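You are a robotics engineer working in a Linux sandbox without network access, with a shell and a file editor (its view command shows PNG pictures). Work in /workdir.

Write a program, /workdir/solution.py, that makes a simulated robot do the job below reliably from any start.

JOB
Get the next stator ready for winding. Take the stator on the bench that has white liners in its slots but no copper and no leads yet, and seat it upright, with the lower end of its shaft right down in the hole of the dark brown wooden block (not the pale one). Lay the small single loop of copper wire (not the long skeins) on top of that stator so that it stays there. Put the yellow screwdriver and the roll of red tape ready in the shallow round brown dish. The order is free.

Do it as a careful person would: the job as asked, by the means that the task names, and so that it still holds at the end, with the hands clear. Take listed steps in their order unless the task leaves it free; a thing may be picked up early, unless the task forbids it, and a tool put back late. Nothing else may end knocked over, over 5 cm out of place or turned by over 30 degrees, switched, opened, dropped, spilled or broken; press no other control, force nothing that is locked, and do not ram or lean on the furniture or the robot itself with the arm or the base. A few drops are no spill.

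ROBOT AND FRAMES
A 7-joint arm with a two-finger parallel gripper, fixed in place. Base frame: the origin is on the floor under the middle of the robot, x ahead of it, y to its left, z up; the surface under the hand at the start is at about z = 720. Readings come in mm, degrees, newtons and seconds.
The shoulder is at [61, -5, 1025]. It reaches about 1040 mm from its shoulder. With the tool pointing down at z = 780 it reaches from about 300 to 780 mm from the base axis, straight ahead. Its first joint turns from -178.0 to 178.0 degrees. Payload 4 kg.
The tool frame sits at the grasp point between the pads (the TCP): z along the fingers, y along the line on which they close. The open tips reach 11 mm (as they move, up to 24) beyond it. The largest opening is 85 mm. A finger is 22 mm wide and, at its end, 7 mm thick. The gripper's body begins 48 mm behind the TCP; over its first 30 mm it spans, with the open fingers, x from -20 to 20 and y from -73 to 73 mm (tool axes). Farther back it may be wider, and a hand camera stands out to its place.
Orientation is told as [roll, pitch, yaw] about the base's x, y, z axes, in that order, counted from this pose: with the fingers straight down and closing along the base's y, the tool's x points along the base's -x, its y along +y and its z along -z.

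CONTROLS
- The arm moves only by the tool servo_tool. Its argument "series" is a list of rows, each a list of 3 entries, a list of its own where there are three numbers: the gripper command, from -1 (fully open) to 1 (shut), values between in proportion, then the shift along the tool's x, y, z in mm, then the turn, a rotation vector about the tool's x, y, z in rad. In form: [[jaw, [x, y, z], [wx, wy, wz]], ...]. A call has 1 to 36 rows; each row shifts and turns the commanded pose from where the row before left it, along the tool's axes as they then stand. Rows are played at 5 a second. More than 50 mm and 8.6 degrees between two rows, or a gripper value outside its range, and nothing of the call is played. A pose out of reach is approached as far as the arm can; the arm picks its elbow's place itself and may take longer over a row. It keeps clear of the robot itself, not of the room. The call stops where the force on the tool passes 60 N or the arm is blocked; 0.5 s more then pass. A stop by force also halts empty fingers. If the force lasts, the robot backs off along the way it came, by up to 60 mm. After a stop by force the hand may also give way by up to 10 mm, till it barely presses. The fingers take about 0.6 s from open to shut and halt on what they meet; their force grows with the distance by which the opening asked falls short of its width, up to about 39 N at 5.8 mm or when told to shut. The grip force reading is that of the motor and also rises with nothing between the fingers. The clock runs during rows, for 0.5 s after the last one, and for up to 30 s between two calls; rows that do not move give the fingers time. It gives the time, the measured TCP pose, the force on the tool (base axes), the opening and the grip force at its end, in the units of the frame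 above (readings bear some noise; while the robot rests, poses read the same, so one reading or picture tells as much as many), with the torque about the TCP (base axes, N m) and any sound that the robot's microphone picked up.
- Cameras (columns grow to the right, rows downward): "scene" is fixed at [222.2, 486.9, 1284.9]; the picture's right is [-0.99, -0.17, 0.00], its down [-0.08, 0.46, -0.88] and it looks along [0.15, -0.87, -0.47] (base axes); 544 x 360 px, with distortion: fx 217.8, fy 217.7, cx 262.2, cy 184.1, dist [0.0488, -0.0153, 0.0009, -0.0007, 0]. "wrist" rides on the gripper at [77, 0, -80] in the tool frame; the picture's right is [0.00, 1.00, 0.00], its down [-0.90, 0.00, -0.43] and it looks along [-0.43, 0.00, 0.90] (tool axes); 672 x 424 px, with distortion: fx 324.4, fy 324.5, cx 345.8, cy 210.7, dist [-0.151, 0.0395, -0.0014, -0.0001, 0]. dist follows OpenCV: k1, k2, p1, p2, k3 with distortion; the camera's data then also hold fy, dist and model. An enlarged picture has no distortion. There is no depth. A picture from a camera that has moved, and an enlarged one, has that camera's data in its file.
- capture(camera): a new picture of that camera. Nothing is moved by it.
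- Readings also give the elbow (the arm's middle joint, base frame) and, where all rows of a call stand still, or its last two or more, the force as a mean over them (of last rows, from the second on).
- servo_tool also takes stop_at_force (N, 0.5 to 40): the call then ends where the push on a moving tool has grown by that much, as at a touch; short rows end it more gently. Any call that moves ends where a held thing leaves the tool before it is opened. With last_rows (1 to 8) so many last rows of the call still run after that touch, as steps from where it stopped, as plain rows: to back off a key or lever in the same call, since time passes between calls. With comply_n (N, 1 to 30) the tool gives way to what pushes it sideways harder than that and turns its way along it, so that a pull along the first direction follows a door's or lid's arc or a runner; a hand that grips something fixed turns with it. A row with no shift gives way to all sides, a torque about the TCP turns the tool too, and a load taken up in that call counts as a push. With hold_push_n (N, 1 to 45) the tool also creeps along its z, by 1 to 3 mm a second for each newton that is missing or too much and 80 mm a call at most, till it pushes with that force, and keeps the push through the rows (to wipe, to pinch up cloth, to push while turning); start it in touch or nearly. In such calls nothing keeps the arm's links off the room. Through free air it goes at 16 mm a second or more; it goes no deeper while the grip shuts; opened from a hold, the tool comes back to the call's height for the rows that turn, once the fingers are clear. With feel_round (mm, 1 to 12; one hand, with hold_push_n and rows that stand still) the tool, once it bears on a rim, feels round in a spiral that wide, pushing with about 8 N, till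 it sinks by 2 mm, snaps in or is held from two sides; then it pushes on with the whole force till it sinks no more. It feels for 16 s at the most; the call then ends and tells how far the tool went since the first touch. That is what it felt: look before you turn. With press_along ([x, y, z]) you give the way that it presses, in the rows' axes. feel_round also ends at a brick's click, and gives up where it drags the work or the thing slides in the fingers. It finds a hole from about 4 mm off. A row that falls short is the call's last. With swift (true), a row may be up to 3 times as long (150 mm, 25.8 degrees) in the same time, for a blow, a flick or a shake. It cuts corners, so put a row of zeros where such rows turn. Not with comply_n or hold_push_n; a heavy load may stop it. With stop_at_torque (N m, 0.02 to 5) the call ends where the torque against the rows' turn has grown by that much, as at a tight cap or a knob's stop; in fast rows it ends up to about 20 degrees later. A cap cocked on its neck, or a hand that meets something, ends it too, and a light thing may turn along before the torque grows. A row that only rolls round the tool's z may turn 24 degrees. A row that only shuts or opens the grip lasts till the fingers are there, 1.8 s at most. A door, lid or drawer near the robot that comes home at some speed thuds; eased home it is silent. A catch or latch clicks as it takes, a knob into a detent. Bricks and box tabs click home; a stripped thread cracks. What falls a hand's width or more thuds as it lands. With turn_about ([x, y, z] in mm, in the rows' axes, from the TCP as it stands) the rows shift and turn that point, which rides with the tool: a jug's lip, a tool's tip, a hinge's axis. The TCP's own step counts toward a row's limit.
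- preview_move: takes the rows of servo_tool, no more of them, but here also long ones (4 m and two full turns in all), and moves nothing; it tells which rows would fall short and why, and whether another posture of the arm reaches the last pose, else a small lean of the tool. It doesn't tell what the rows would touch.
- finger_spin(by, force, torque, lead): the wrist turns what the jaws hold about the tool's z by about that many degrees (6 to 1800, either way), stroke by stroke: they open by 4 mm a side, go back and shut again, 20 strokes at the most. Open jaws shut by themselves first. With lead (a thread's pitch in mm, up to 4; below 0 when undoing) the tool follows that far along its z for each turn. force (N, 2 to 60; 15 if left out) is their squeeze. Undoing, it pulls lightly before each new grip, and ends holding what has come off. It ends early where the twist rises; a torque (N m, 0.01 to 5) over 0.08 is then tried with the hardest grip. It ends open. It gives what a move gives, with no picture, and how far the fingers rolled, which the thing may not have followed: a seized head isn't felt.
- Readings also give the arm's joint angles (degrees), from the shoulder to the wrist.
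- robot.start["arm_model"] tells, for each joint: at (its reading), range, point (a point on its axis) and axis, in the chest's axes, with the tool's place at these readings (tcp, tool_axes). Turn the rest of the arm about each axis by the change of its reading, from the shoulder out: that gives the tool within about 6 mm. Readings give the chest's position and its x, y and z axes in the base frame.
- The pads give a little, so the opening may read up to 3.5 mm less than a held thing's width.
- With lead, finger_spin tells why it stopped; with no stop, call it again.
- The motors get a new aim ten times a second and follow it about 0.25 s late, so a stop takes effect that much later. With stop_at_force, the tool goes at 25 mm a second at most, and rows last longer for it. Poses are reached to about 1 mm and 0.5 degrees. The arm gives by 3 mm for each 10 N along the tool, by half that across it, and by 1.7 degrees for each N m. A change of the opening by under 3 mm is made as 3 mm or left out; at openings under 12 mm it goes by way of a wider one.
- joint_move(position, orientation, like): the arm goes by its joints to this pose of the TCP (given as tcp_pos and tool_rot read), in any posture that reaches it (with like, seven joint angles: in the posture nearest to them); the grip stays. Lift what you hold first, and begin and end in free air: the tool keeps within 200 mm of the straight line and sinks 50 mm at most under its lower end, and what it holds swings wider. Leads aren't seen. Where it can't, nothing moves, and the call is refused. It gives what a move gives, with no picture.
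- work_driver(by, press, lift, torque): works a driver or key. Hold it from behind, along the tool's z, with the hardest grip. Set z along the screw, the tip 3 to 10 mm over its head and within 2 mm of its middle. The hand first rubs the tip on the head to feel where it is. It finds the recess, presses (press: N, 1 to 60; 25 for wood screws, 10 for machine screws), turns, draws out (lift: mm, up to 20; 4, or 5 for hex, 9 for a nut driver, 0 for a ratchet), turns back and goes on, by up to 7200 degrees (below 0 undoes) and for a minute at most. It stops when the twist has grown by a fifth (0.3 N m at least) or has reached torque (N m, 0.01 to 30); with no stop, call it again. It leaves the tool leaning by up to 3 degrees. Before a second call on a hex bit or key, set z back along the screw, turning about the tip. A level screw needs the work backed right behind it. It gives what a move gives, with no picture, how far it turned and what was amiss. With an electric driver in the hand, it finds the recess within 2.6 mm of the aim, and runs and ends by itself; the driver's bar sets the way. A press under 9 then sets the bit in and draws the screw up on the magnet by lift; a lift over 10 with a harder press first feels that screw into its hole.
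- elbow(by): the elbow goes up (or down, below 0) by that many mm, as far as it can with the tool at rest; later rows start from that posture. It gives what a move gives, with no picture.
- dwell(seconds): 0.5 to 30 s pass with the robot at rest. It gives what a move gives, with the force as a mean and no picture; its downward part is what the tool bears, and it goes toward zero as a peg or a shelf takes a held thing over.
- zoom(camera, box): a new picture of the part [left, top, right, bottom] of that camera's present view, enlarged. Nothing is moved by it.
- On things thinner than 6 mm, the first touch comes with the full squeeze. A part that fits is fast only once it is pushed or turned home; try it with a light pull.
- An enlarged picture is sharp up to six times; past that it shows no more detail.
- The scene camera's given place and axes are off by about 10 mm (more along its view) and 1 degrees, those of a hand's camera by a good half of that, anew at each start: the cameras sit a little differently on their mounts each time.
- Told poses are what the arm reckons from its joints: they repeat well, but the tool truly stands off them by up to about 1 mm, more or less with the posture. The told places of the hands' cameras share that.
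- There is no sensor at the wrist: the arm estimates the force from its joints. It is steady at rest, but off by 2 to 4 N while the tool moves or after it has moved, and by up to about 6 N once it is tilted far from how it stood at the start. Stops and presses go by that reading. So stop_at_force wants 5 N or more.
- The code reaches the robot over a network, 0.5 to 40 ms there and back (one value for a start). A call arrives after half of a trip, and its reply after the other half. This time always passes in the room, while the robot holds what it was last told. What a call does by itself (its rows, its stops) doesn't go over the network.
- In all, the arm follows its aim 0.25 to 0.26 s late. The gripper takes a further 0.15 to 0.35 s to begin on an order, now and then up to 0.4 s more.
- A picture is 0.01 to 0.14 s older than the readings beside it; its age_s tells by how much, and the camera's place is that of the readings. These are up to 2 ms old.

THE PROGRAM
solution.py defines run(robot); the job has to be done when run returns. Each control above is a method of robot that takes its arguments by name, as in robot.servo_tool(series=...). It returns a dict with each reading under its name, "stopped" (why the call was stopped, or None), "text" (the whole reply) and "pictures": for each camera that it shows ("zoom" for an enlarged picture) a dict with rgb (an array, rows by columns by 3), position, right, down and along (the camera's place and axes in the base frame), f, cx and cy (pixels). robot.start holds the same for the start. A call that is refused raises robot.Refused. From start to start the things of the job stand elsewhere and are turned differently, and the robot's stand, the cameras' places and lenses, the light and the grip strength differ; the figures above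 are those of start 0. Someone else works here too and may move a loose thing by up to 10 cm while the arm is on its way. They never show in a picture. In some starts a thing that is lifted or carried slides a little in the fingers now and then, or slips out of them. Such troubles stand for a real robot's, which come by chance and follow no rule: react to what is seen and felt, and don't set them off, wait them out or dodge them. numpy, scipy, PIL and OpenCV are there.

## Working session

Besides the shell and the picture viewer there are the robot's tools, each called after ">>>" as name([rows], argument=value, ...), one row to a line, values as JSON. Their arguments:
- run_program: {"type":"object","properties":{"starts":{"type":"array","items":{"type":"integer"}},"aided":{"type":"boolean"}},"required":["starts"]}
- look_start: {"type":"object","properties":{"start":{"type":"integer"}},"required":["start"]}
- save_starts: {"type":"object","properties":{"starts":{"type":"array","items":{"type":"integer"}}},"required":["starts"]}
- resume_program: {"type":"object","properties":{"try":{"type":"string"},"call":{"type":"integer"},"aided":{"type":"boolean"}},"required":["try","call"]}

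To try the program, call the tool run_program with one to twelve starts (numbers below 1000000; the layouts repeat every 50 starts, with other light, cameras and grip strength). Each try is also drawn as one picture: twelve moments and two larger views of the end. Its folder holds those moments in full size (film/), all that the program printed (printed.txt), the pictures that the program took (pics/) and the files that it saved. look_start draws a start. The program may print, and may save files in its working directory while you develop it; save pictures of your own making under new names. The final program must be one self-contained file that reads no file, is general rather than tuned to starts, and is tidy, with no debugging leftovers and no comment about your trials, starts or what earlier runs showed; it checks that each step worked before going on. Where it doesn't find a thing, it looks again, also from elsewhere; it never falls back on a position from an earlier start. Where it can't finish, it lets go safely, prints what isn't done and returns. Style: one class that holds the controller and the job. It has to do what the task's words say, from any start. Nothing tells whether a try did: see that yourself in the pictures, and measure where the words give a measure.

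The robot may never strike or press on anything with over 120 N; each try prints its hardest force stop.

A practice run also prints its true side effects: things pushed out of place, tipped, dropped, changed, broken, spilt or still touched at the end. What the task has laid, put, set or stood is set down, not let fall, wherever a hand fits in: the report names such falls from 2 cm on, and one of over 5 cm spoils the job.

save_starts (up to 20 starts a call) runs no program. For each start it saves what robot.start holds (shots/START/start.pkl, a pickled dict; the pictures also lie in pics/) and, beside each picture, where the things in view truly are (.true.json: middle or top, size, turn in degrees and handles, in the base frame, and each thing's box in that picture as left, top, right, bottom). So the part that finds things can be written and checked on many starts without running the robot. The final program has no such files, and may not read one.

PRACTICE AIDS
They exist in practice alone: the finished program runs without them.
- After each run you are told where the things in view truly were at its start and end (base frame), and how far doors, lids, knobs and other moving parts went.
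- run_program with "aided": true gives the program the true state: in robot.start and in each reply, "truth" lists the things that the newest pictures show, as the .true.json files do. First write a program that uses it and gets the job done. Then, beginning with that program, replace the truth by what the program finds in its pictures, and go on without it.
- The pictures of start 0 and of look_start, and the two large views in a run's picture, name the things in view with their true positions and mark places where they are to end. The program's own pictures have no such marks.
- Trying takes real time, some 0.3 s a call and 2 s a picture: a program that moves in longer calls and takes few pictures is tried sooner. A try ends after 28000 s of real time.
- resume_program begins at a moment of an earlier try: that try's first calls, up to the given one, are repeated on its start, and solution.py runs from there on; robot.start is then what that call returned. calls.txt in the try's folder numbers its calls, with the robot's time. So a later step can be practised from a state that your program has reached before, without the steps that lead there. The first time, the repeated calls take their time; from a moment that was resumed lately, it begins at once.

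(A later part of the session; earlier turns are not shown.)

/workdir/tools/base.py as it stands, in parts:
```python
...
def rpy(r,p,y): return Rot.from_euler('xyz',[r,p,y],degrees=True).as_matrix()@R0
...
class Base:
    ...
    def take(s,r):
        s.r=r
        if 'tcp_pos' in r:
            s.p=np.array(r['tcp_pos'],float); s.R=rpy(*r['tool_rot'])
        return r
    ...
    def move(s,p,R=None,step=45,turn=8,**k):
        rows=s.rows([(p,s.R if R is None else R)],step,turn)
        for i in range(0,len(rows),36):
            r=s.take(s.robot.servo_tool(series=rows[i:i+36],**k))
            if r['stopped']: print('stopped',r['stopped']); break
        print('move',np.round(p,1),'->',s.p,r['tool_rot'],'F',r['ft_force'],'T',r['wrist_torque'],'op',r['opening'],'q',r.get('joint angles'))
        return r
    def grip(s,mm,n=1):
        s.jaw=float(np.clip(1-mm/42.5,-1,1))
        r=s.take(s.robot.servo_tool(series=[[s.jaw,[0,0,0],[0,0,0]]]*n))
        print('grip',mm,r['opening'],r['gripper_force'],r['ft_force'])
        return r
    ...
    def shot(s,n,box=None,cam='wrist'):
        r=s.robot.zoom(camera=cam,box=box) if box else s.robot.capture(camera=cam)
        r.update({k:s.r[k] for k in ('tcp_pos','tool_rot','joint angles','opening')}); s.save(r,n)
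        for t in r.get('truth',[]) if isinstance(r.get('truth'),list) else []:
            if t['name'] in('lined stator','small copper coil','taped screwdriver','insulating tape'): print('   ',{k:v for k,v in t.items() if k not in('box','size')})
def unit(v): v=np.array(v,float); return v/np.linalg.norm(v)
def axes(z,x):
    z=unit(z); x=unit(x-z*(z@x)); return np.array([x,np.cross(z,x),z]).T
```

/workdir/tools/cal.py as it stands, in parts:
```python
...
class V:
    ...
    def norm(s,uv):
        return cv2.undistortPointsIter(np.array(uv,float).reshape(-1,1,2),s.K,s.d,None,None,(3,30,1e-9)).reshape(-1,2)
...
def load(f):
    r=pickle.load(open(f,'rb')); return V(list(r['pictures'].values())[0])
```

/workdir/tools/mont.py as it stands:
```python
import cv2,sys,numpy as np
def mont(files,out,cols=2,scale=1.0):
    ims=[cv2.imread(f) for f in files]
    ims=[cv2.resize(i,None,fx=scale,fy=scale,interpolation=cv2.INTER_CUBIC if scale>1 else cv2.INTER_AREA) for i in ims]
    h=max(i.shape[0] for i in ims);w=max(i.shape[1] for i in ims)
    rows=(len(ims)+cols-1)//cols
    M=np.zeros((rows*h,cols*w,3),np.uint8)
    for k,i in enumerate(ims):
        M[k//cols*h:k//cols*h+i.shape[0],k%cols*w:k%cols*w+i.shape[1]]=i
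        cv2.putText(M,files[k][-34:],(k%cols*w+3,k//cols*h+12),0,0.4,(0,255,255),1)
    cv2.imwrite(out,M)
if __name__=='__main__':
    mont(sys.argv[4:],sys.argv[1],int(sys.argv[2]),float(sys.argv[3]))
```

View /workdir/view/a.png

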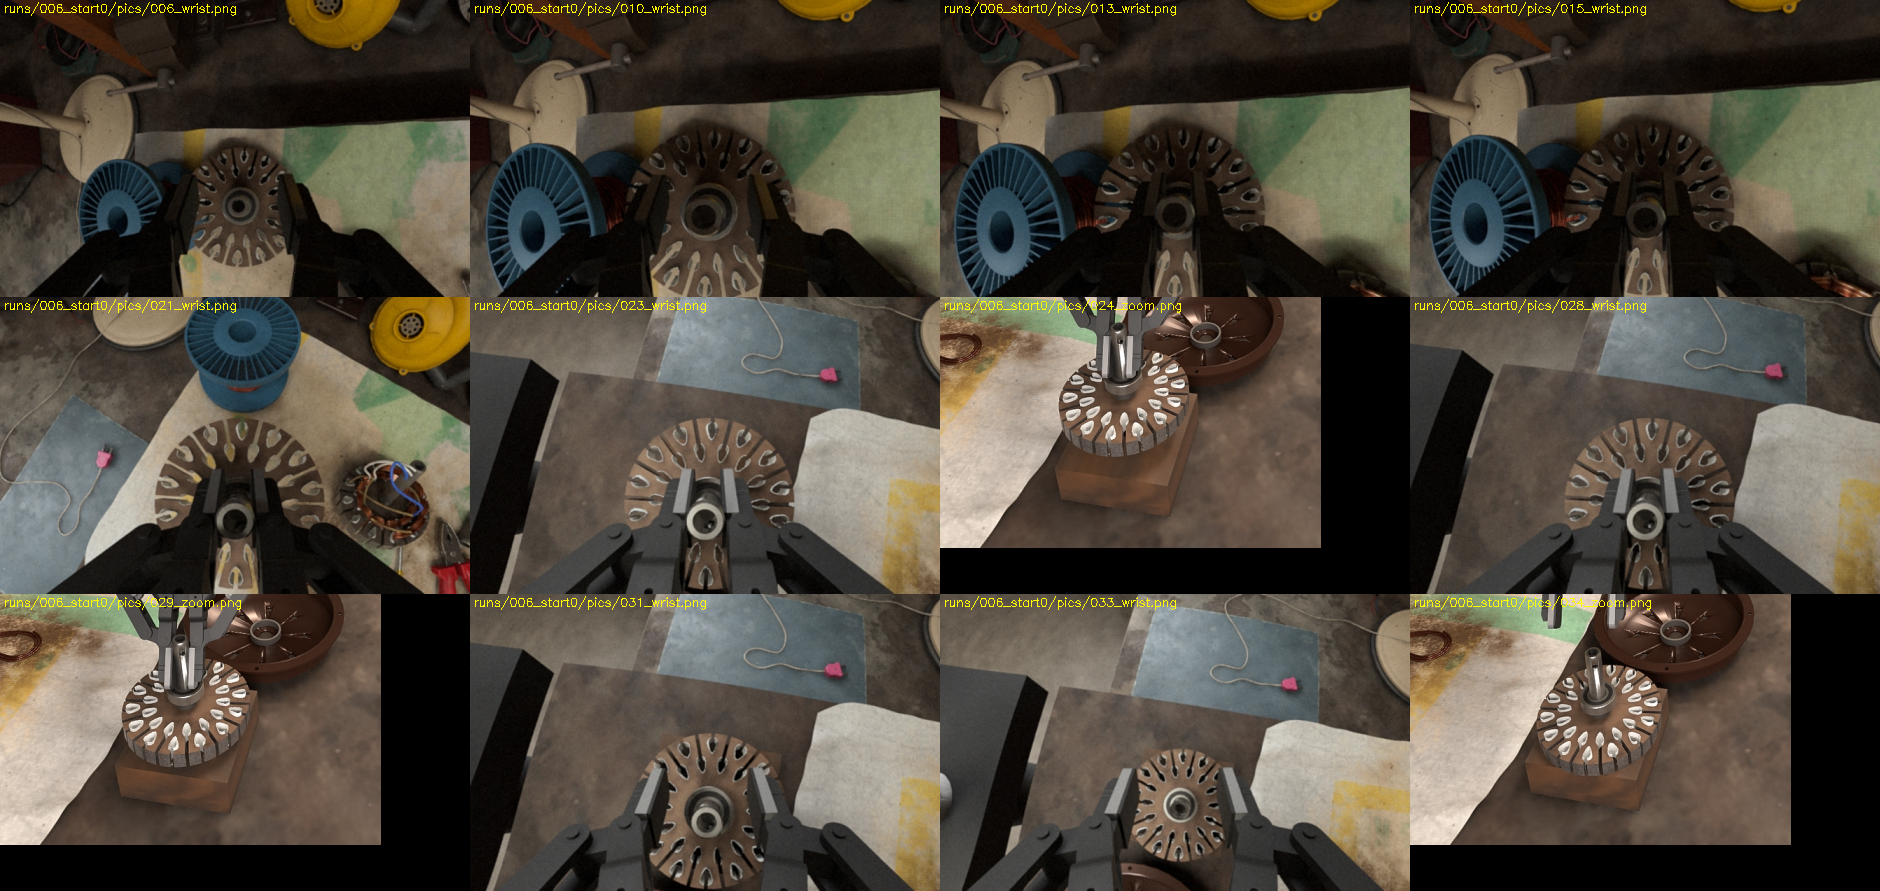

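```bash
cd /workdir; cat tools/base.py > solution.py; cat >> solution.py <<'E'
def run(robot):
    b=Base(robot); b.jaw=1.0
    up=(b.R.T@np.array([0,0,3.])).tolist()
    for i in range(12):
        r=b.take(robot.servo_tool(series=[[1,up,[0,0,0]]]))
        print(r['tcp_pos'],r['tool_rot'],r['ft_force'],r['wrist_torque'],r['joint angles'],r['stopped'])
    print(r['text'])
    b.shot('s',[30,190,160,290],'scene')
E
python3 -c "
import cv2
i=cv2.imread('runs/006_start0/film.png');print(i.shape);cv2.imwrite('view/a.png',i[600:])"
```

```text
(1000, 1280, 3)
```

>>> resume_program(try="runs/006_start0", call=10)

```text
start 0: the program ran to its end; ended at 24 s after 13 calls; force stops 0; side effects: stator lined is still touched; picture: runs/007_start0/film.png
truly, at the start (base frame, mm): taped screwdriver middle [706.0, -168.0, 729.0], turned 21.0 degrees; ceiling fan cover middle [399.0, -105.0, 740.0], turned 8.0 degrees; insulating tape middle [373.0, -572.0, 729.0], turned 67.0 degrees; lined stator middle [909.0, 34.0, 776.0], turned -81.0 degrees; dark varnishing stand bore top [430.0, 80.0, 744.0], turned -90.0 degrees; small copper coil middle [714.0, -33.0, 723.0]; dark varnishing stand middle [430.0, 80.0, 742.0], turned -90.0 degrees; stator lead middle [827.0, -63.0, 825.0]; stator lead middle [831.0, -35.0, 810.0]; woven sack middle [757.0, -93.0, 721.0], its own corners [[537.0, 196.0, 721.0], [558.0, -381.0, 722.0], [982.0, -398.0, 721.0], [995.0, 216.0, 721.0]], 100% lying open; flowered oilcloth middle [761.0, -107.0, 720.0], its own corners [[549.0, 186.0, 720.0], [566.0, -407.0, 720.0], [978.0, -413.0, 720.0], [985.0, 195.0, 720.0]], 100% lying open; pliers handle middle [756.0, -221.0, 730.0], turned to -0.0 degrees (shut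 0.0, open 32.0); stator lead middle [837.0, -31.0, 808.0]; half-wound stator middle [820.0, -68.0, 778.0], turned -91.0 degrees; pliers middle [775.0, -236.0, 730.0], turned 38.0 degrees; pipe drift middle [842.0, -219.0, 729.0], turned -9.0 degrees
truly, at the end (base frame, mm): taped screwdriver middle [706.0, -168.0, 729.0], turned 21.0 degrees; ceiling fan cover middle [399.0, -105.0, 740.0], turned 8.0 degrees; insulating tape middle [373.0, -572.0, 729.0], turned 67.0 degrees; lined stator middle [903.0, 36.0, 777.0], turned -81.0 degrees; dark varnishing stand bore top [430.0, 80.0, 744.0], turned -90.0 degrees; small copper coil middle [714.0, -33.0, 723.0]; stator bearing middle [903.0, 37.0, 774.0], turned to 0.0 degrees (shut 0.0, open 360.0); stator lead middle [837.0, -31.0, 808.0]; stator lead middle [831.0, -35.0, 810.0]; stator lead middle [827.0, -63.0, 825.0]; blue wire spool middle [891.0, 155.0, 766.0], turned -86.0 degrees; half-wound stator middle [820.0, -68.0, 778.0], turned -91.0 degrees; woven sack middle [757.0, -93.0, 721.0], its own corners [[537.0, 196.0, 721.0], [558.0, -381.0, 722.0], [982.0, -398.0, 721.0], [995.0, 216.0, 721.0]], 100% lying open; flowered oilcloth middle [761.0, -107.0, 720.0], its own corners [[549.0, 186.0, 720.0], [566.0, -407.0, 720.0], [978.0, -413.0, 720.0], [985.0, 195.0, 720.0]], 100% lying open; pipe drift middle [842.0, -219.0, 729.0], turned -9.0 degrees; pliers handle middle [756.0, -221.0, 730.0], turned to -0.0 degrees (shut 0.0, open 32.0)
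truly, parts that move: pliers handle turns from 0 (shut) to 32 (open) degrees: -0 at the start, -0 to -0 on the way, -0 at the end; stator bearing turns from 0 (shut) to 360 (open) degrees: 0 at the start, 0 to 0 on the way, 0 at the end
[912.6, 23.9, 805.9] [-19.9, 29.1, 169.6] [-1.4, 0.6, -4.1] [-0.33, -0.22, -0.25] [-8.9, 72.3, -16.2, 36.9, -4.9, 41.9, 5.6] None
[912.5, 23.5, 806.1] [-20.2, 29.2, 169.5] [-0.6, 0.1, -6.7] [-0.31, -0.22, -0.24] [-9.1, 72.2, -16.5, 37.2, -5.1, 41.7, 5.8] None
[912.6, 23.6, 806.2] [-20.2, 29.3, 169.4] [0.2, 0.2, -6.9] [-0.37, -0.24, -0.26] [-9.1, 72.1, -16.5, 37.5, -5.1, 41.4, 5.8] None
[912.6, 23.7, 806.1] [-20.2, 29.2, 169.5] [1.5, -0.3, -6.7] [-0.42, -0.32, -0.28] [-9.1, 72.1, -16.4, 37.3, -5.1, 41.6, 5.7] None
[910.7, 25.0, 806.0] [-20.2, 28.8, 169.6] [0.0, -0.2, -6.3] [-0.27, -0.22, -0.24] [-9.0, 72.1, -16.4, 37.4, -5.1, 42.0, 5.6] None
[910.6, 24.9, 806.1] [-20.2, 28.7, 169.5] [1.4, -0.4, -7.2] [-0.26, -0.24, -0.18] [-9.0, 72.1, -16.3, 37.2, -5.0, 42.3, 5.5] None
[910.5, 24.7, 806.1] [-20.2, 28.6, 169.5] [2.1, 0.4, -7.5] [-0.23, -0.3, -0.2] [-9.0, 72.2, -16.3, 37.0, -5.1, 42.5, 5.5] None
[908.2, 24.8, 806.3] [-20.2, 28.2, 169.5] [0.7, -0.7, -6.1] [-0.12, -0.14, -0.17] [-9.0, 72.0, -16.3, 37.3, -5.1, 42.7, 5.3] None
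[908.6, 25.0, 806.2] [-20.0, 28.2, 169.6] [-0.9, -1.0, -0.2] [-0.04, -0.09, -0.1] [-8.8, 72.2, -16.0, 36.7, -5.1, 43.2, 5.2] stopped in row 1: the arm was blocked; the commanded pose is now the measured one
[908.0, 25.0, 806.1] [-20.0, 28.2, 169.6] [0.9, -0.8, -2.6] [0.0, -0.09, -0.1] [-8.9, 71.9, -16.0, 37.3, -5.1, 42.8, 5.2] None
[908.1, 25.0, 806.1] [-19.9, 28.1, 169.6] [1.2, -1.2, -2.5] [-0.01, -0.13, -0.12] [-8.8, 72.0, -16.0, 36.9, -5.1, 43.2, 5.1] None
[906.8, 25.6, 806.2] [-20.0, 27.8, 169.6] [1.0, -0.4, -2.4] [-0.04, -0.1, -0.24] [-8.8, 72.0, -15.9, 36.9, -5.1, 43.4, 5.0] None
time_s: 24.0
tcp_pos: [906.8, 25.6, 806.2]
tool_rot: [-20.0, 27.8, 169.6]
ft_force: [1.0, -0.4, -2.4]
wrist_torque: [-0.04, -0.1, -0.24]
opening: 14.4
gripper_force: 39.0
joint angles: [-8.8, 72.0, -15.9, 36.9, -5.1, 43.4, 5.0]
elbow: [454.1, -66.1, 1157.0]
joints allow a turn about the tool's z of: [190.0, -190.0]
chest position: [0.3, 0.1, 1024.7]
chest axes: [[1.0, 0.0, -0.0002], [0.0, 1.0, 0.0], [0.0002, 0.0, 1.0]]
stops so far: 1
```

View /workdir/view/a.png

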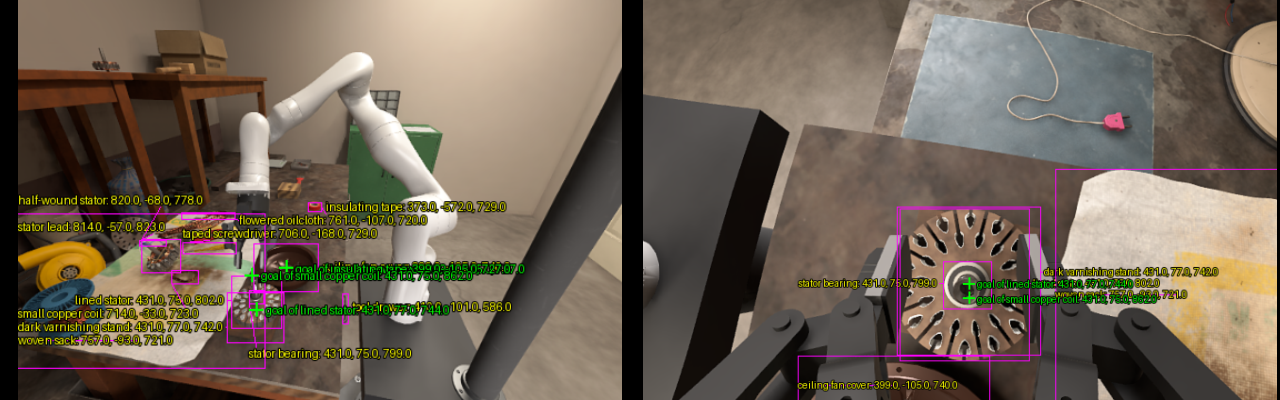

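```bash
cd /workdir; cat > tools/kin.py <<'E'
import numpy as np,pickle
from scipy.spatial.transform import Rotation as Rot
from scipy.optimize import least_squares
am=pickle.load(open('/workdir/shots/0/start.pkl','rb'))['arm_model']
CH=np.array([0,0,1024.8])
def fk(q):
    R=np.eye(3);t=np.zeros(3);pts=[];ax=[]
    for i in range(7):
        p=np.array(am['point'][i]);a=np.array(am['axis'][i])
        pts.append(R@p+t+CH);ax.append(R@a)
        Q=Rot.from_rotvec(a/np.linalg.norm(a)*np.radians(q[i]-am['at'][i])).as_matrix()
        t=R@(p-Q@p)+t;R=R@Q
    return R@np.array(am['tcp'])+t+CH,R@np.array(am['tool_axes']).T,np.array(pts),np.array(ax)
def tau(q,load):
    p,R,P,A=fk(q)
    def between(a,b,d): return a+(b-a)/np.linalg.norm(b-a)*d
    ms=[(1.1636,between(P[1],P[3],100)),(1.1636,between(P[1],P[3],328)),(.93,between(P[3],P[5],75)),(.678,between(P[3],P[5],272)),(.678,between(P[5],p,45)),(.5,between(P[5],p,135)),(1.1,between(P[5],p,215)),(load/9.81,p)]
    out=[]
    for j,k in((1,0),(2,1),(3,2),(5,4)):
        out.append(sum(m*9.81*np.cross((c-P[j])/1000,[0,0,-1])@A[j] for m,c in ms[k:]))
    return np.round(out,1)
def ik(p,R,q0,q3=None):
    def f(q):
        a,B,_,_=fk(q)
        return np.r_[a-p,Rot.from_matrix(B@R.T).as_rotvec()*300,(q[2]-(q0[2] if q3 is None else q3))*0.3]
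    o=least_squares(f,q0); return o.x,np.linalg.norm(o.fun[:6])
E
cat > /tmp/t.py <<'E'
import sys; sys.path.insert(0,'tools')
from kin import *; from base import *
q=[-9.1,72.1,-16.5,37.3,-5.1,41.6,5.8]
print(fk(q)[0],tau(q,7),tau(q,0))
q2=[-9.7, 68.7, -15.9, 43.4, -5.6, 43.5, 4.8]; print(tau(q2,11),'at 877')
print(tau([-21.5, 45.0, -31.4, 87.9, 2.4, 19.4, 32.3],11))
a=np.array([ 0.12195998,-0.30186154,0.94551858]); B=np.array([902.0,50.8,722.1])
for be in (38,50,60,75,90):
  for az in (0,-25):
    for dx in (0,-40,-70):
      e=np.array([np.cos(np.radians(az)),np.sin(np.radians(az)),0]);e=unit(e-a*(a@e));b=np.radians(be)
      R=axes(-np.cos(b)*a+np.sin(b)*e,a)
      o=[]
      for q3 in (0,-45,-80,45,80):
        qq,err=ik(B+88*a+[dx,0,0],R,np.array([q3/3,65,q3,50,0,30,0.]),q3); o.append((float(tau(qq,11)[0]),int(qq[5]),int(err)))
      print(be,az,dx,o)
E
python3 /tmp/t.py
```

```text
[912.65032186  23.90678137 807.61357632] [36.2  4.2 13.3  2.5] [30.3  3.1 10.2  1.5]
[38.3  5.  14.4  2.6] at 877
[28.5  7.5 12.8  3.4]
38 0 0 [(39.8, 43, 0), (39.0, 43, 0), (38.6, 53, 0), (39.7, 55, 0), (39.3, 68, 0)]
38 0 -40 [(37.7, 35, 0), (36.5, 35, 0), (35.7, 50, 0), (37.4, 53, 0), (36.7, 71, 0)]
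38 0 -70 [(36.2, 30, 0), (34.6, 30, 0), (33.6, 49, 0), (35.7, 51, 0), (34.8, 73, 0)]
38 -25 0 [(40.3, 50, 0), (40.1, 55, 0), (40.0, 64, 0), (40.0, 56, 0), (39.7, 65, 0)]
38 -25 -40 [(38.2, 39, 0), (37.6, 48, 0), (37.2, 63, 0), (37.4, 48, 0), (36.7, 64, 0)]
38 -25 -70 [(36.6, 33, 0), (35.8, 44, 0), (35.3, 63, 0), (35.6, 45, 0), (34.6, 64, 0)]
50 0 0 [(38.5, 19, 0), (37.0, 19, 0), (36.0, 38, 0), (37.9, 42, 0), (36.9, 61, 0)]
50 0 -40 [(36.5, 16, 0), (34.6, 15, 0), (33.3, 39, 0), (35.7, 43, 0), (34.4, 65, 0)]
50 0 -70 [(35.0, 16, 0), (32.9, 13, 0), (31.4, 40, 0), (34.1, 44, 0), (32.6, 68, 0)]
50 -25 0 [(39.0, 25, 0), (38.5, 40, 0), (38.1, 58, 0), (37.9, 33, 0), (36.9, 50, 0)]
50 -25 -40 [(37.0, 18, 0), (36.2, 39, 0), (35.5, 60, 0), (35.5, 28, 0), (34.1, 50, 0)]
50 -25 -70 [(35.5, 14, 0), (34.6, 38, 0), (33.7, 62, 0), (33.7, 25, 0), (32.1, 50, 0)]
60 0 0 [(37.7, -15, 0), (35.9, -12, 0), (34.5, 33, 0), (36.7, 39, 0), (35.2, 57, 0)]
60 0 -40 [(35.8, -19, 0), (33.6, -17, 0), (31.9, -37, 0), (34.6, -42, 0), (32.8, 62, 0)]
60 0 -70 [(34.4, -23, 0), (32.0, -20, 0), (30.1, -40, 0), (33.1, -45, 0), (31.1, 66, 0)]
60 -25 0 [(38.3, 15, 0), (37.7, 39, 0), (37.0, -59, 0), (36.5, 16, 0), (34.9, 38, 0)]
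60 -25 -40 [(36.3, 14, 0), (35.6, -41, 0), (34.6, -63, 0), (34.2, 14, 0), (32.2, 39, 0)]
60 -25 -70 [(34.9, -15, 0), (34.0, -43, 0), (32.9, -67, 0), (32.5, 13, 0), (30.3, 40, 0)]
75 0 0 [(37.2, -36, 0), (35.0, -32, 0), (33.0, -37, 0), (35.5, -45, 0), (33.2, 53, 0)]
75 0 -40 [(35.4, -42, 0), (32.9, -39, 0), (30.5, -43, 0), (33.5, -51, 0), (30.9, -59, 0)]
75 0 -70 [(34.0, -47, 0), (31.4, -44, 0), (28.8, -48, 0), (32.1, -55, 0), (29.2, -63, 0)]
75 -25 0 [(37.7, -29, 0), (37.2, -51, 0), (36.1, -66, 0), (35.1, -7, 0), (32.8, 21, 0)]
75 -25 -40 [(35.8, -33, 0), (35.2, -56, 0), (33.9, -73, 0), (32.8, -13, 0), (30.1, 24, 0)]
75 -25 -70 [(34.4, -37, 0), (33.8, -60, 0), (32.3, -77, 0), (31.2, -17, 0), (28.2, 27, 0)]
90 0 0 [(37.1, -57, 0), (35.0, -53, 0), (32.5, -46, 0), (34.9, -54, 0), (31.8, -47, 0)]
90 0 -40 [(35.4, -64, 0), (32.9, -60, 0), (29.9, -51, 0), (32.8, -61, 0), (29.2, -52, 0)]
90 0 -70 [(34.1, -69, 0), (31.4, -65, 0), (28.1, -55, 0), (31.4, -65, 0), (27.4, -56, 0)]
90 -25 0 [(37.6, -49, 0), (37.2, -67, 0), (35.9, -74, 0), (34.4, -24, 0), (31.6, 6, 0)]
90 -25 -40 [(35.8, -54, 0), (35.4, -74, 0), (33.7, -81, 0), (32.1, -28, 0), (28.8, -11, 0)]
90 -25 -70 [(34.4, -58, 0), (34.0, -79, 0), (32.1, -86, 0), (30.5, -32, 0), (26.8, -15, 0)]
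```

```bash
cd /workdir; sed -i "s/if t\['name'\] in('lined stator','small copper coil','taped screwdriver','insulating tape'): print('   ',{k:v for k,v in t.items() if k not in('box','size')})/if t['name'] in getattr(s,'watch',()): print('   ',[v for k,v in t.items() if k not in('box','size')])/" tools/base.py; cat tools/base.py > solution.py; cat >> solution.py <<'E'
def run(robot):
    b=Base(robot); b.jaw=0; b.watch=['small copper coil']
    b.move([500,60,950],rpy(0,10,-100))
    R=rpy(0,0,-12)
    b.move([600,0,930],rpy(0,0,-60))
    b.move([718,-14.5,800],R); b.grip(22); b.shot('a')
    b.move([718,-14.5,756],R,step=15)
    r=b.move([718,-14.5,738],R,step=2,stop_at_force=6); b.shot('b')
    b.shot('bs',[125,225,185,265],'scene')
    b.grip(0); b.shot('c')
    b.move(b.p+[0,0,25],R,step=5); b.shot('d'); b.shot('ds',[125,215,185,265],'scene')
    b.move(b.p+[-60,0,70],R,step=15); b.shot('e');
    R=rpy(0,0,-12)
    b.move([431+13,75+62,880],R,step=25); b.shot('f'); b.shot('fs',[170,230,260,320],'scene')
    b.move([431+13,75+62,825],R,step=15); b.shot('g'); b.shot('gs',[170,230,260,320],'scene')
E
```

```text
(no output)
```

>>> resume_program(try="runs/006_start0", call=27, aided=true)

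```text
start 0: the program ran to its end; ended at 54 s after 22 calls; force stops 0; side effects: skein is still touched; picture: runs/008_start0/film.png
truly, at the start (base frame, mm): taped screwdriver middle [706.0, -168.0, 729.0], turned 21.0 degrees; ceiling fan cover middle [399.0, -105.0, 740.0], turned 8.0 degrees; insulating tape middle [373.0, -572.0, 729.0], turned 67.0 degrees; lined stator middle [909.0, 34.0, 776.0], turned -81.0 degrees; dark varnishing stand bore top [430.0, 80.0, 744.0], turned -90.0 degrees; small copper coil middle [714.0, -33.0, 723.0]; dark varnishing stand middle [430.0, 80.0, 742.0], turned -90.0 degrees; stator lead middle [827.0, -63.0, 825.0]; stator lead middle [831.0, -35.0, 810.0]; woven sack middle [757.0, -93.0, 721.0], its own corners [[537.0, 196.0, 721.0], [558.0, -381.0, 722.0], [982.0, -398.0, 721.0], [995.0, 216.0, 721.0]], 100% lying open; flowered oilcloth middle [761.0, -107.0, 720.0], its own corners [[549.0, 186.0, 720.0], [566.0, -407.0, 720.0], [978.0, -413.0, 720.0], [985.0, 195.0, 720.0]], 100% lying open; pliers handle middle [756.0, -221.0, 730.0], turned to -0.0 degrees (shut 0.0, open 32.0); stator lead middle [837.0, -31.0, 808.0]; half-wound stator middle [820.0, -68.0, 778.0], turned -91.0 degrees; pliers middle [775.0, -236.0, 730.0], turned 38.0 degrees; pipe drift middle [842.0, -219.0, 729.0], turned -9.0 degrees
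truly, at the end (base frame, mm): taped screwdriver middle [706.0, -168.0, 729.0], turned 21.0 degrees; ceiling fan cover middle [399.0, -105.0, 740.0], turned 8.0 degrees; insulating tape middle [373.0, -572.0, 729.0], turned 67.0 degrees; lined stator middle [431.0, 75.0, 802.0], turned 20.0 degrees; dark varnishing stand bore top [431.0, 77.0, 744.0], turned -91.0 degrees; small copper coil middle [443.0, 135.0, 789.0]; stator bearing middle [431.0, 75.0, 799.0], turned to 0.5 degrees (shut 0.0, open 360.0); dark varnishing stand middle [431.0, 77.0, 742.0], turned -91.0 degrees; tool drawer middle [410.0, -101.0, 586.0], slid to 0.0 (shut 0.0, open 320.0); hard rubber mat middle [501.0, 401.0, 531.0], turned -91.0 degrees; woven sack middle [757.0, -93.0, 721.0], its own corners [[537.0, 196.0, 721.0], [558.0, -381.0, 722.0], [982.0, -398.0, 721.0], [995.0, 216.0, 721.0]], 100% lying open; flowered oilcloth middle [761.0, -107.0, 720.0], its own corners [[549.0, 186.0, 720.0], [566.0, -407.0, 720.0], [978.0, -413.0, 720.0], [985.0, 195.0, 720.0]], 100% lying open; stator lead middle [814.0, -57.0, 823.0]; fan plug middle [654.0, 383.0, 540.0], turned 105.0 degrees; half-wound stator middle [820.0, -68.0, 778.0], turned -91.0 degrees
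truly, parts that move: pliers handle turns from 0 (shut) to 32 (open) degrees: -0 at the start, -0 to -0 on the way, -0 at the end; stator bearing turns from 0 (shut) to 360 (open) degrees: 0 at the start, 0 to 0.5 on the way, 0.5 at the end; vice screw turns from 0 (shut) to 5040 (open) degrees: 0.1 at the start, 0.1 to 0.1 on the way, 0.1 at the end; tool drawer slides from 0 (shut) to 320 (open) mm: 0 at the start, 0 to 0 on the way, 0 at the end
pped stopped in row 9: the force on the tool changed by as much as was asked; the commanded pose now lies on the row's line, as far along as the tool got
move [718.  -14.5 738. ] -> [718.3 -14.4 745.9] [0.2, -0.1, -12.2] F [-0.3, -0.7, 1.2] T [-0.02, -0.01, -0.25] op 22.0 q [-18.9, 75.1, -55.0, 52.0, 55.4, 73.6, 144.5]
    ['small copper coil', [714.0, -33.0, 723.0], [[754.0, -38.0, 723.0], [751.0, -21.0, 723.0], [678.0, -20.0, 723.0], [686.0, -55.0, 723.0]], 723.0]
    ['small copper coil', [714.0, -33.0, 723.0], [[754.0, -38.0, 723.0], [751.0, -21.0, 723.0], [678.0, -20.0, 723.0], [686.0, -55.0, 723.0]], 723.0]
grip 0 4.4 38.8 [0.0, 0.4, 3.0]
    ['small copper coil', [713.0, -31.0, 723.0], [[752.0, -40.0, 723.0], [751.0, -18.0, 723.0], [677.0, -17.0, 723.0], [686.0, -57.0, 723.0]], 723.0]
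move [718.  -14.2 770.9] -> [717.9 -13.7 770.7] [-0.5, 0.3, -11.9] F [1.5, -0.7, -0.4] T [0.08, 0.13, -0.14] op 4.8 q [-18.2, 73.3, -55.1, 50.7, 54.3, 76.5, 145.4]
    ['small copper coil', [713.0, -28.0, 737.0], [[755.0, -32.0, 738.0], [751.0, -18.0, 747.0], [677.0, -15.0, 739.0], [687.0, -50.0, 723.0]], 748.0]
    ['small copper coil', [713.0, -28.0, 737.0], [[755.0, -32.0, 738.0], [751.0, -18.0, 747.0], [677.0, -15.0, 739.0], [687.0, -50.0, 723.0]], 748.0]
move [657.9 -13.7 840.7] -> [657.7 -14.2 840.3] [0.0, 0.0, -11.9] F [-0.3, -0.5, -0.4] T [0.02, -0.02, -0.13] op 4.4 q [-25.0, 62.3, -57.7, 67.0, 50.7, 75.3, 139.5]
    ['small copper coil', [656.0, -17.0, 799.0], [[698.0, -20.0, 806.0], [619.0, -4.0, 795.0], [624.0, -17.0, 796.0], [689.0, -28.0, 811.0]], 817.0]
move [444 137 880] -> [444.5 136.9 879.2] [0.0, 0.1, -11.9] F [0.0, -0.2, 0.4] T [0.06, -0.08, -0.17] op 4.4 q [-21.3, 43.0, -65.2, 106.6, 44.9, 61.1, 105.9]
    ['small copper coil', [443.0, 136.0, 838.0], [[484.0, 132.0, 845.0], [406.0, 149.0, 834.0], [411.0, 136.0, 835.0], [476.0, 124.0, 849.0]], 856.0]
    ['small copper coil', [443.0, 136.0, 837.0], [[484.0, 133.0, 845.0], [406.0, 150.0, 834.0], [411.0, 137.0, 834.0], [476.0, 124.0, 849.0]], 856.0]
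move [444 137 825] -> [444.6 137.8 825.8] [0.1, -0.4, -12.3] F [-0.1, -0.6, 2.7] T [-0.02, -0.12, -0.08] op 4.4 q [-17.8, 46.9, -59.2, 110.5, 51.3, 53.7, 100.3]
    ['small copper coil', [443.0, 135.0, 789.0], [[485.0, 134.0, 793.0], [407.0, 149.0, 778.0], [409.0, 123.0, 791.0], [473.0, 118.0, 798.0]], 805.0]
    ['small copper coil', [443.0, 135.0, 789.0], [[485.0, 134.0, 793.0], [407.0, 149.0, 778.0], [409.0, 123.0, 791.0], [473.0, 118.0, 798.0]], 805.0]
```

```bash
cd /workdir; head -12 runs/008_start0/printed.txt | cut -c1-200; cat runs/008_start0/calls.txt | tail -23| tr '\n' ';';  python3 tools/mont.py view/a.png 4 0.7 $(ls runs/008_start0/pics/*.png | tail -n 11)
```

```text
move [500  60 950] -> [500.6  59.5 949.6] [-0.1, 10.0, -100.2] F [-0.9, 0.3, 0.6] T [-0.15, -0.11, -0.35] op 42.0 q [-34.6, 33.1, -54.8, 96.7, 20.2, 60.0, 55.7]
move [600   0 930] -> [5.994e+02 7.000e-01 9.288e+02] [-0.4, -0.1, -59.9] F [0.6, -0.3, 0.2] T [0.02, -0.05, -0.25] op 42.0 q [-26.3, 47.7, -54.1, 75.0, 38.3, 76.2, 92.6]
move [718.  -14.5 800. ] -> [719.  -14.5 801.5] [0.4, -0.1, -12.1] F [-0.9, 0.0, 1.5] T [0.05, -0.13, -0.15] op 42.0 q [-18.7, 71.0, -56.1, 50.0, 52.8, 78.5, 146.2]
grip 22 22.0 0.0 [-0.8, 0.3, 0.3]
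    ['small copper coil', [714.0, -33.0, 723.0], [[754.0, -38.0, 723.0], [751.0, -21.0, 723.0], [678.0, -20.0, 723.0], [686.0, -55.0, 723.0]], 723.0]
move [718.  -14.5 756. ] -> [717.9 -14.6 756.5] [0.2, -0.1, -12.2] F [-0.3, -0.2, 0.7] T [-0.03, -0.07, -0.24] op 22.0 q [-18.8, 73.9, -54.2, 52.0, 54.0, 74.0, 145.0]
stopped stopped in row 9: the force on the tool changed by as much as was asked; the commanded pose now lies on the row's line, as far along as the tool got
move [718.  -14.5 738. ] -> [718.3 -14.4 745.9] [0.2, -0.1, -12.2] F [-0.3, -0.7, 1.2] T [-0.02, -0.01, -0.25] op 22.0 q [-18.9, 75.1, -55.0, 52.0, 55.4, 73.6, 144.5]
    ['small copper coil', [714.0, -33.0, 723.0], [[754.0, -38.0, 723.0], [751.0, -21.0, 723.0], [678.0, -20.0, 723.0], [686.0, -55.0, 723.0]], 723.0]
    ['small copper coil', [714.0, -33.0, 723.0], [[754.0, -38.0, 723.0], [751.0, -21.0, 723.0], [678.0, -20.0, 723.0], [686.0, -55.0, 723.0]], 723.0]
grip 0 4.4 38.8 [0.0, 0.4, 3.0]
    ['small copper coil', [713.0, -31.0, 723.0], [[752.0, -40.0, 723.0], [751.0, -18.0, 723.0], [677.0, -17.0, 723.0], [686.0, -57.0, 723.0]], 723.0]
27 33.8 s servo_tool;28 35.3 s servo_tool;29 37.1 s servo_tool;30 38.8 s servo_tool;31 40.1 s servo_tool;32 40.1 s capture;33 41.3 s servo_tool;34 43.7 s servo_tool;35 43.7 s capture;36 43.7 s zoom;37 45.5 s servo_tool;38 45.5 s capture;39 47.0 s servo_tool;40 47.1 s capture;41 47.1 s zoom;42 49.0 s servo_tool;43 49.1 s capture;44 52.0 s servo_tool;45 52.0 s capture;46 52.0 s zoom;47 53.5 s servo_tool;48 53.5 s capture;49 53.6 s zoom;
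```

View /workdir/view/a.png

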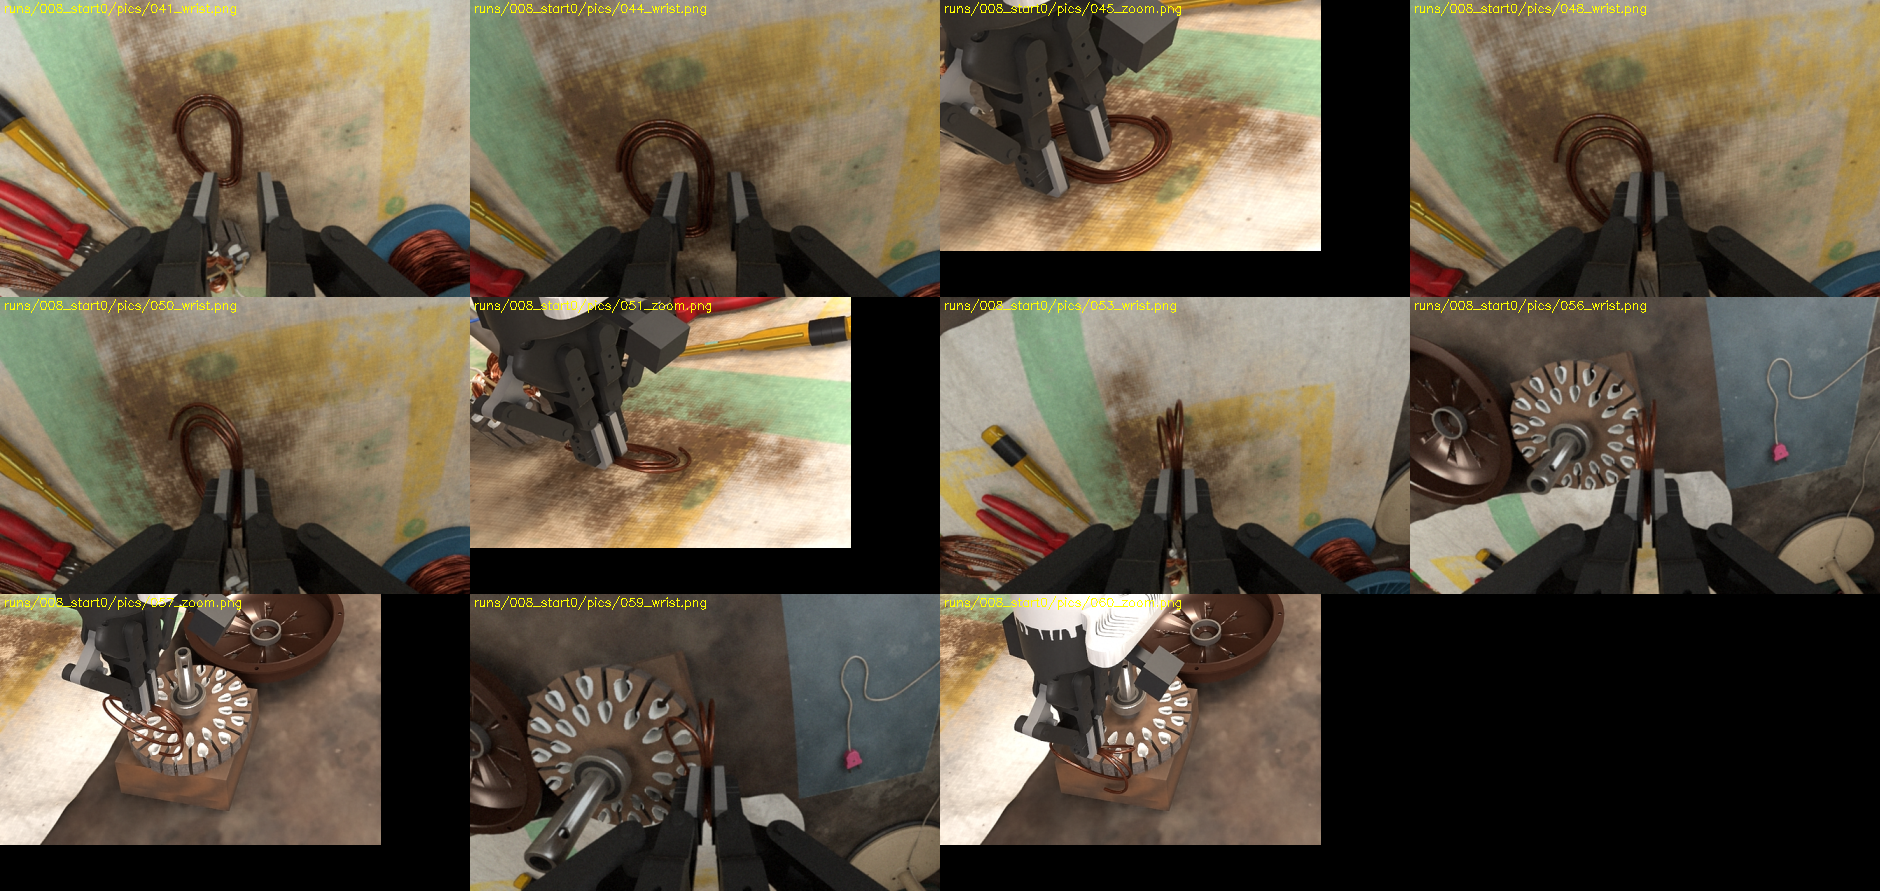

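```bash
cd /workdir; cat tools/base.py > solution.py; cat >> solution.py <<'E'
def run(robot):
    b=Base(robot); b.jaw=0; b.watch=['small copper coil']
    R=rpy(0,0,0)
    b.grip(64)
    b.move([709,-34,756],R,step=15)
    r=b.move([709,-34,732],R,step=2,stop_at_force=6); b.shot('b')
    b.move(b.p+[0,0,4],R)
    b.grip(48)
    r=b.move(b.p-[0,0,8],R,step=2,stop_at_force=6); b.shot('b2')
    b.grip(34); b.shot('c')
    b.move(b.p+[0,0,25],R,step=5); b.shot('d'); b.shot('ds',[125,215,185,265],'scene')
    b.move(b.p+[-60,0,70],R,step=15); b.shot('e');
    b.move([431,75,900],R,step=25); b.shot('f'); b.shot('fs',[170,230,260,320],'scene')
    b.move([431,75,830],R,step=8,stop_at_force=6); b.shot('g'); b.shot('gs',[170,230,260,320],'scene')
    b.grip(65,2); b.move([431,75,920],R,step=20); b.shot('h'); b.shot('hs',[170,230,260,320],'scene')
E
```

```text
(no output)
```

>>> resume_program(try="runs/008_start0", call=30, aided=true)

```text
start 0: the program ran to its end; ended at 62 s after 25 calls; force stops 0; side effects: none; picture: runs/009_start0/film.png
truly, at the start (base frame, mm): taped screwdriver middle [706.0, -168.0, 729.0], turned 21.0 degrees; ceiling fan cover middle [399.0, -105.0, 740.0], turned 8.0 degrees; insulating tape middle [373.0, -572.0, 729.0], turned 67.0 degrees; lined stator middle [909.0, 34.0, 776.0], turned -81.0 degrees; dark varnishing stand bore top [430.0, 80.0, 744.0], turned -90.0 degrees; small copper coil middle [714.0, -33.0, 723.0]; dark varnishing stand middle [430.0, 80.0, 742.0], turned -90.0 degrees; stator lead middle [827.0, -63.0, 825.0]; stator lead middle [831.0, -35.0, 810.0]; woven sack middle [757.0, -93.0, 721.0], its own corners [[537.0, 196.0, 721.0], [558.0, -381.0, 722.0], [982.0, -398.0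, 721.0], [995.0, 216.0, 721.0]], 100% lying open; flowered oilcloth middle [761.0, -107.0, 720.0], its own corners [[549.0, 186.0, 720.0], [566.0, -407.0, 720.0], [978.0, -413.0, 720.0], [985.0, 195.0, 720.0]], 100% lying open; pliers handle middle [756.0, -221.0, 730.0], turned to -0.0 degrees (shut 0.0, open 32.0); stator lead middle [837.0, -31.0, 808.0]; half-wound stator middle [820.0, -68.0, 778.0], turned -91.0 degrees; pliers middle [775.0, -236.0, 730.0], turned 38.0 degrees; pipe drift middle [842.0, -219.0, 729.0], turned -9.0 degrees
truly, at the end (base frame, mm): taped screwdriver middle [706.0, -168.0, 729.0], turned 21.0 degrees; ceiling fan cover middle [399.0, -105.0, 740.0], turned 8.0 degrees; insulating tape middle [373.0, -572.0, 729.0], turned 67.0 degrees; lined stator middle [431.0, 75.0, 802.0], turned 20.0 degrees; dark varnishing stand bore top [431.0, 77.0, 744.0], turned -91.0 degrees; small copper coil middle [434.0, 80.0, 792.0]; stator bearing middle [431.0, 75.0, 799.0], turned to 0.5 degrees (shut 0.0, open 360.0); dark varnishing stand middle [431.0, 77.0, 742.0], turned -91.0 degrees; tool drawer middle [410.0, -101.0, 586.0], slid to 0.0 (shut 0.0, open 320.0); stator lead middle [814.0, -57.0, 823.0]; woven sack middle [757.0, -93.0, 721.0], its own corners [[537.0, 196.0, 721.0], [558.0, -381.0, 722.0], [982.0, -398.0, 721.0], [995.0, 216.0, 721.0]], 100% lying open; flowered oilcloth middle [761.0, -107.0, 720.0], its own corners [[549.0, 186.0, 720.0], [566.0, -407.0, 720.0], [978.0, -413.0, 720.0], [985.0, 195.0, 720.0]], 100% lying open; half-wound stator middle [820.0, -68.0, 778.0], turned -91.0 degrees
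truly, parts that move: pliers handle turns from 0 (shut) to 32 (open) degrees: -0 at the start, -0 to -0 on the way, -0 at the end; stator bearing turns from 0 (shut) to 360 (open) degrees: 0.5 at the start, 0.5 to 0.5 on the way, 0.5 at the end; tool drawer slides from 0 (shut) to 320 (open) mm: 0 at the start, 0 to 0 on the way, 0 at the end
74.0, 156.9]
    ['small copper coil', [714.0, -34.0, 723.0], [[755.0, -26.0, 723.0], [682.0, -16.0, 723.0], [677.0, -45.0, 724.0], [745.0, -47.0, 723.0]], 724.0]
grip 34 31.6 2.9 [0.5, 0.0, 3.2]
    ['small copper coil', [714.0, -33.0, 723.0], [[753.0, -42.0, 723.0], [758.0, -24.0, 723.0], [676.0, -23.0, 724.0], [674.0, -46.0, 724.0]], 725.0]
move [710.1 -34.3 770.1] -> [709.2 -34.2 767.6] [-0.4, 0.1, 0.1] F [0.3, -1.8, -0.9] T [0.2, 0.13, -0.27] op 31.2 q [-21.5, 73.1, -56.7, 54.0, 56.1, 75.5, 157.1]
    ['small copper coil', [713.0, -33.0, 744.0], [[752.0, -41.0, 742.0], [756.0, -24.0, 740.0], [675.0, -23.0, 746.0], [673.0, -46.0, 746.0]], 748.0]
    ['small copper coil', [713.0, -33.0, 744.0], [[752.0, -41.0, 742.0], [756.0, -24.0, 740.0], [675.0, -23.0, 746.0], [673.0, -46.0, 746.0]], 748.0]
move [649.2 -34.2 837.6] -> [649.4 -34.2 838. ] [0.0, 0.0, 0.1] F [1.0, -0.5, 0.2] T [-0.01, 0.15, -0.15] op 31.2 q [-28.2, 62.5, -59.5, 69.3, 52.3, 75.0, 151.7]
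    ['small copper coil', [653.0, -33.0, 815.0], [[692.0, -41.0, 812.0], [697.0, -23.0, 811.0], [616.0, -23.0, 817.0], [614.0, -46.0, 817.0]], 818.0]
move [431  75 900] -> [431.1  73.9 900.1] [0.0, -0.1, 0.1] F [0.1, -0.8, -0.2] T [0.09, -0.04, -0.18] op 31.2 q [-34.7, 40.3, -71.6, 110.5, 43.8, 62.7, 124.7]
    ['small copper coil', [434.0, 75.0, 877.0], [[474.0, 67.0, 874.0], [478.0, 85.0, 873.0], [397.0, 85.0, 879.0], [395.0, 62.0, 879.0]], 880.0]
    ['small copper coil', [435.0, 75.0, 877.0], [[474.0, 67.0, 874.0], [478.0, 85.0, 873.0], [397.0, 85.0, 879.0], [395.0, 62.0, 879.0]], 880.0]
move [431  75 830] -> [431.2  76.4 829.5] [0.1, 0.1, 0.1] F [0.0, -0.5, 1.2] T [0.0, 0.13, -0.18] op 31.2 q [-29.1, 46.0, -63.0, 115.3, 52.6, 53.7, 117.7]
    ['small copper coil', [434.0, 77.0, 807.0], [[474.0, 70.0, 804.0], [478.0, 87.0, 803.0], [397.0, 87.0, 808.0], [395.0, 65.0, 808.0]], 809.0]
    ['small copper coil', [434.0, 77.0, 807.0], [[474.0, 70.0, 804.0], [478.0, 87.0, 803.0], [397.0, 87.0, 808.0], [395.0, 65.0, 808.0]], 809.0]
grip 65 65.2 0.2 [-0.3, -0.5, 1.4]
move [431  75 920] -> [430.4  75.2 920.5] [0.1, 0.0, 0.1] F [-0.8, 0.1, -0.3] T [-0.08, -0.11, -0.22] op 65.2 q [-35.8, 38.5, -73.3, 108.6, 40.9, 65.1, 126.9]
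    ['small copper coil', [434.0, 80.0, 792.0], [[476.0, 91.0, 786.0], [398.0, 106.0, 786.0], [402.0, 64.0, 800.0], [464.0, 62.0, 800.0]], 806.0]
    ['small copper coil', [434.0, 80.0, 792.0], [[476.0, 91.0, 786.0], [398.0, 106.0, 786.0], [402.0, 64.0, 800.0], [464.0, 62.0, 800.0]], 806.0]
```

```bash
cd /workdir; D=$(ls -d runs/* | tail -1); head -14 $D/printed.txt | cut -c1-130;  python3 tools/mont.py view/a.png 4 0.7 $(ls $D/pics/*.png | tail -n 12)
```

```text
grip 64 64.0 0.2 [-0.9, 0.6, 0.3]
move [709 -34 756] -> [708.8 -33.9 756.3] [-0.1, -0.1, 0.0] F [0.0, -0.1, 0.8] T [-0.01, 0.0, -0.22] op 64.0 q [-22.0, 74.2, -57.4
stopped stopped in row 13: the force on the tool changed by as much as was asked; the commanded pose now lies on the row's line, a
move [709 -34 732] -> [709.1 -34.8 739.3] [-0.1, -0.1, -0.1] F [-1.2, -0.9, 1.3] T [-0.01, -0.09, -0.15] op 64.0 q [-21.9, 75.4, -
    ['small copper coil', [714.0, -33.0, 723.0], [[754.0, -38.0, 723.0], [751.0, -21.0, 723.0], [678.0, -20.0, 723.0], [686.0, -55
move [709.1 -34.8 743.3] -> [709.2 -34.4 743.2] [-0.1, -0.1, -0.1] F [-0.7, -1.4, -0.4] T [0.1, -0.17, -0.18] op 64.0 q [-21.9, 75
grip 48 48.0 0.9 [-0.6, -0.7, 0.7]
stopped stopped in row 4: the force on the tool changed by as much as was asked; the commanded pose now lies on the row's line, as
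move [709.3 -34.6 735.5] -> [709.7 -34.3 743.3] [-0.2, 0.4, -0.1] F [-0.4, -0.9, 1.6] T [0.06, -0.04, -0.13] op 48.0 q [-21.4, 75.
    ['small copper coil', [714.0, -34.0, 723.0], [[755.0, -26.0, 723.0], [682.0, -16.0, 723.0], [677.0, -45.0, 724.0], [745.0, -47
grip 34 31.6 2.9 [0.5, 0.0, 3.2]
    ['small copper coil', [714.0, -33.0, 723.0], [[753.0, -42.0, 723.0], [758.0, -24.0, 723.0], [676.0, -23.0, 724.0], [674.0, -46
move [710.1 -34.3 770.1] -> [709.2 -34.2 767.6] [-0.4, 0.1, 0.1] F [0.3, -1.8, -0.9] T [0.2, 0.13, -0.27] op 31.2 q [-21.5, 73.1, 
    ['small copper coil', [713.0, -33.0, 744.0], [[752.0, -41.0, 742.0], [756.0, -24.0, 740.0], [675.0, -23.0, 746.0], [673.0, -46
```

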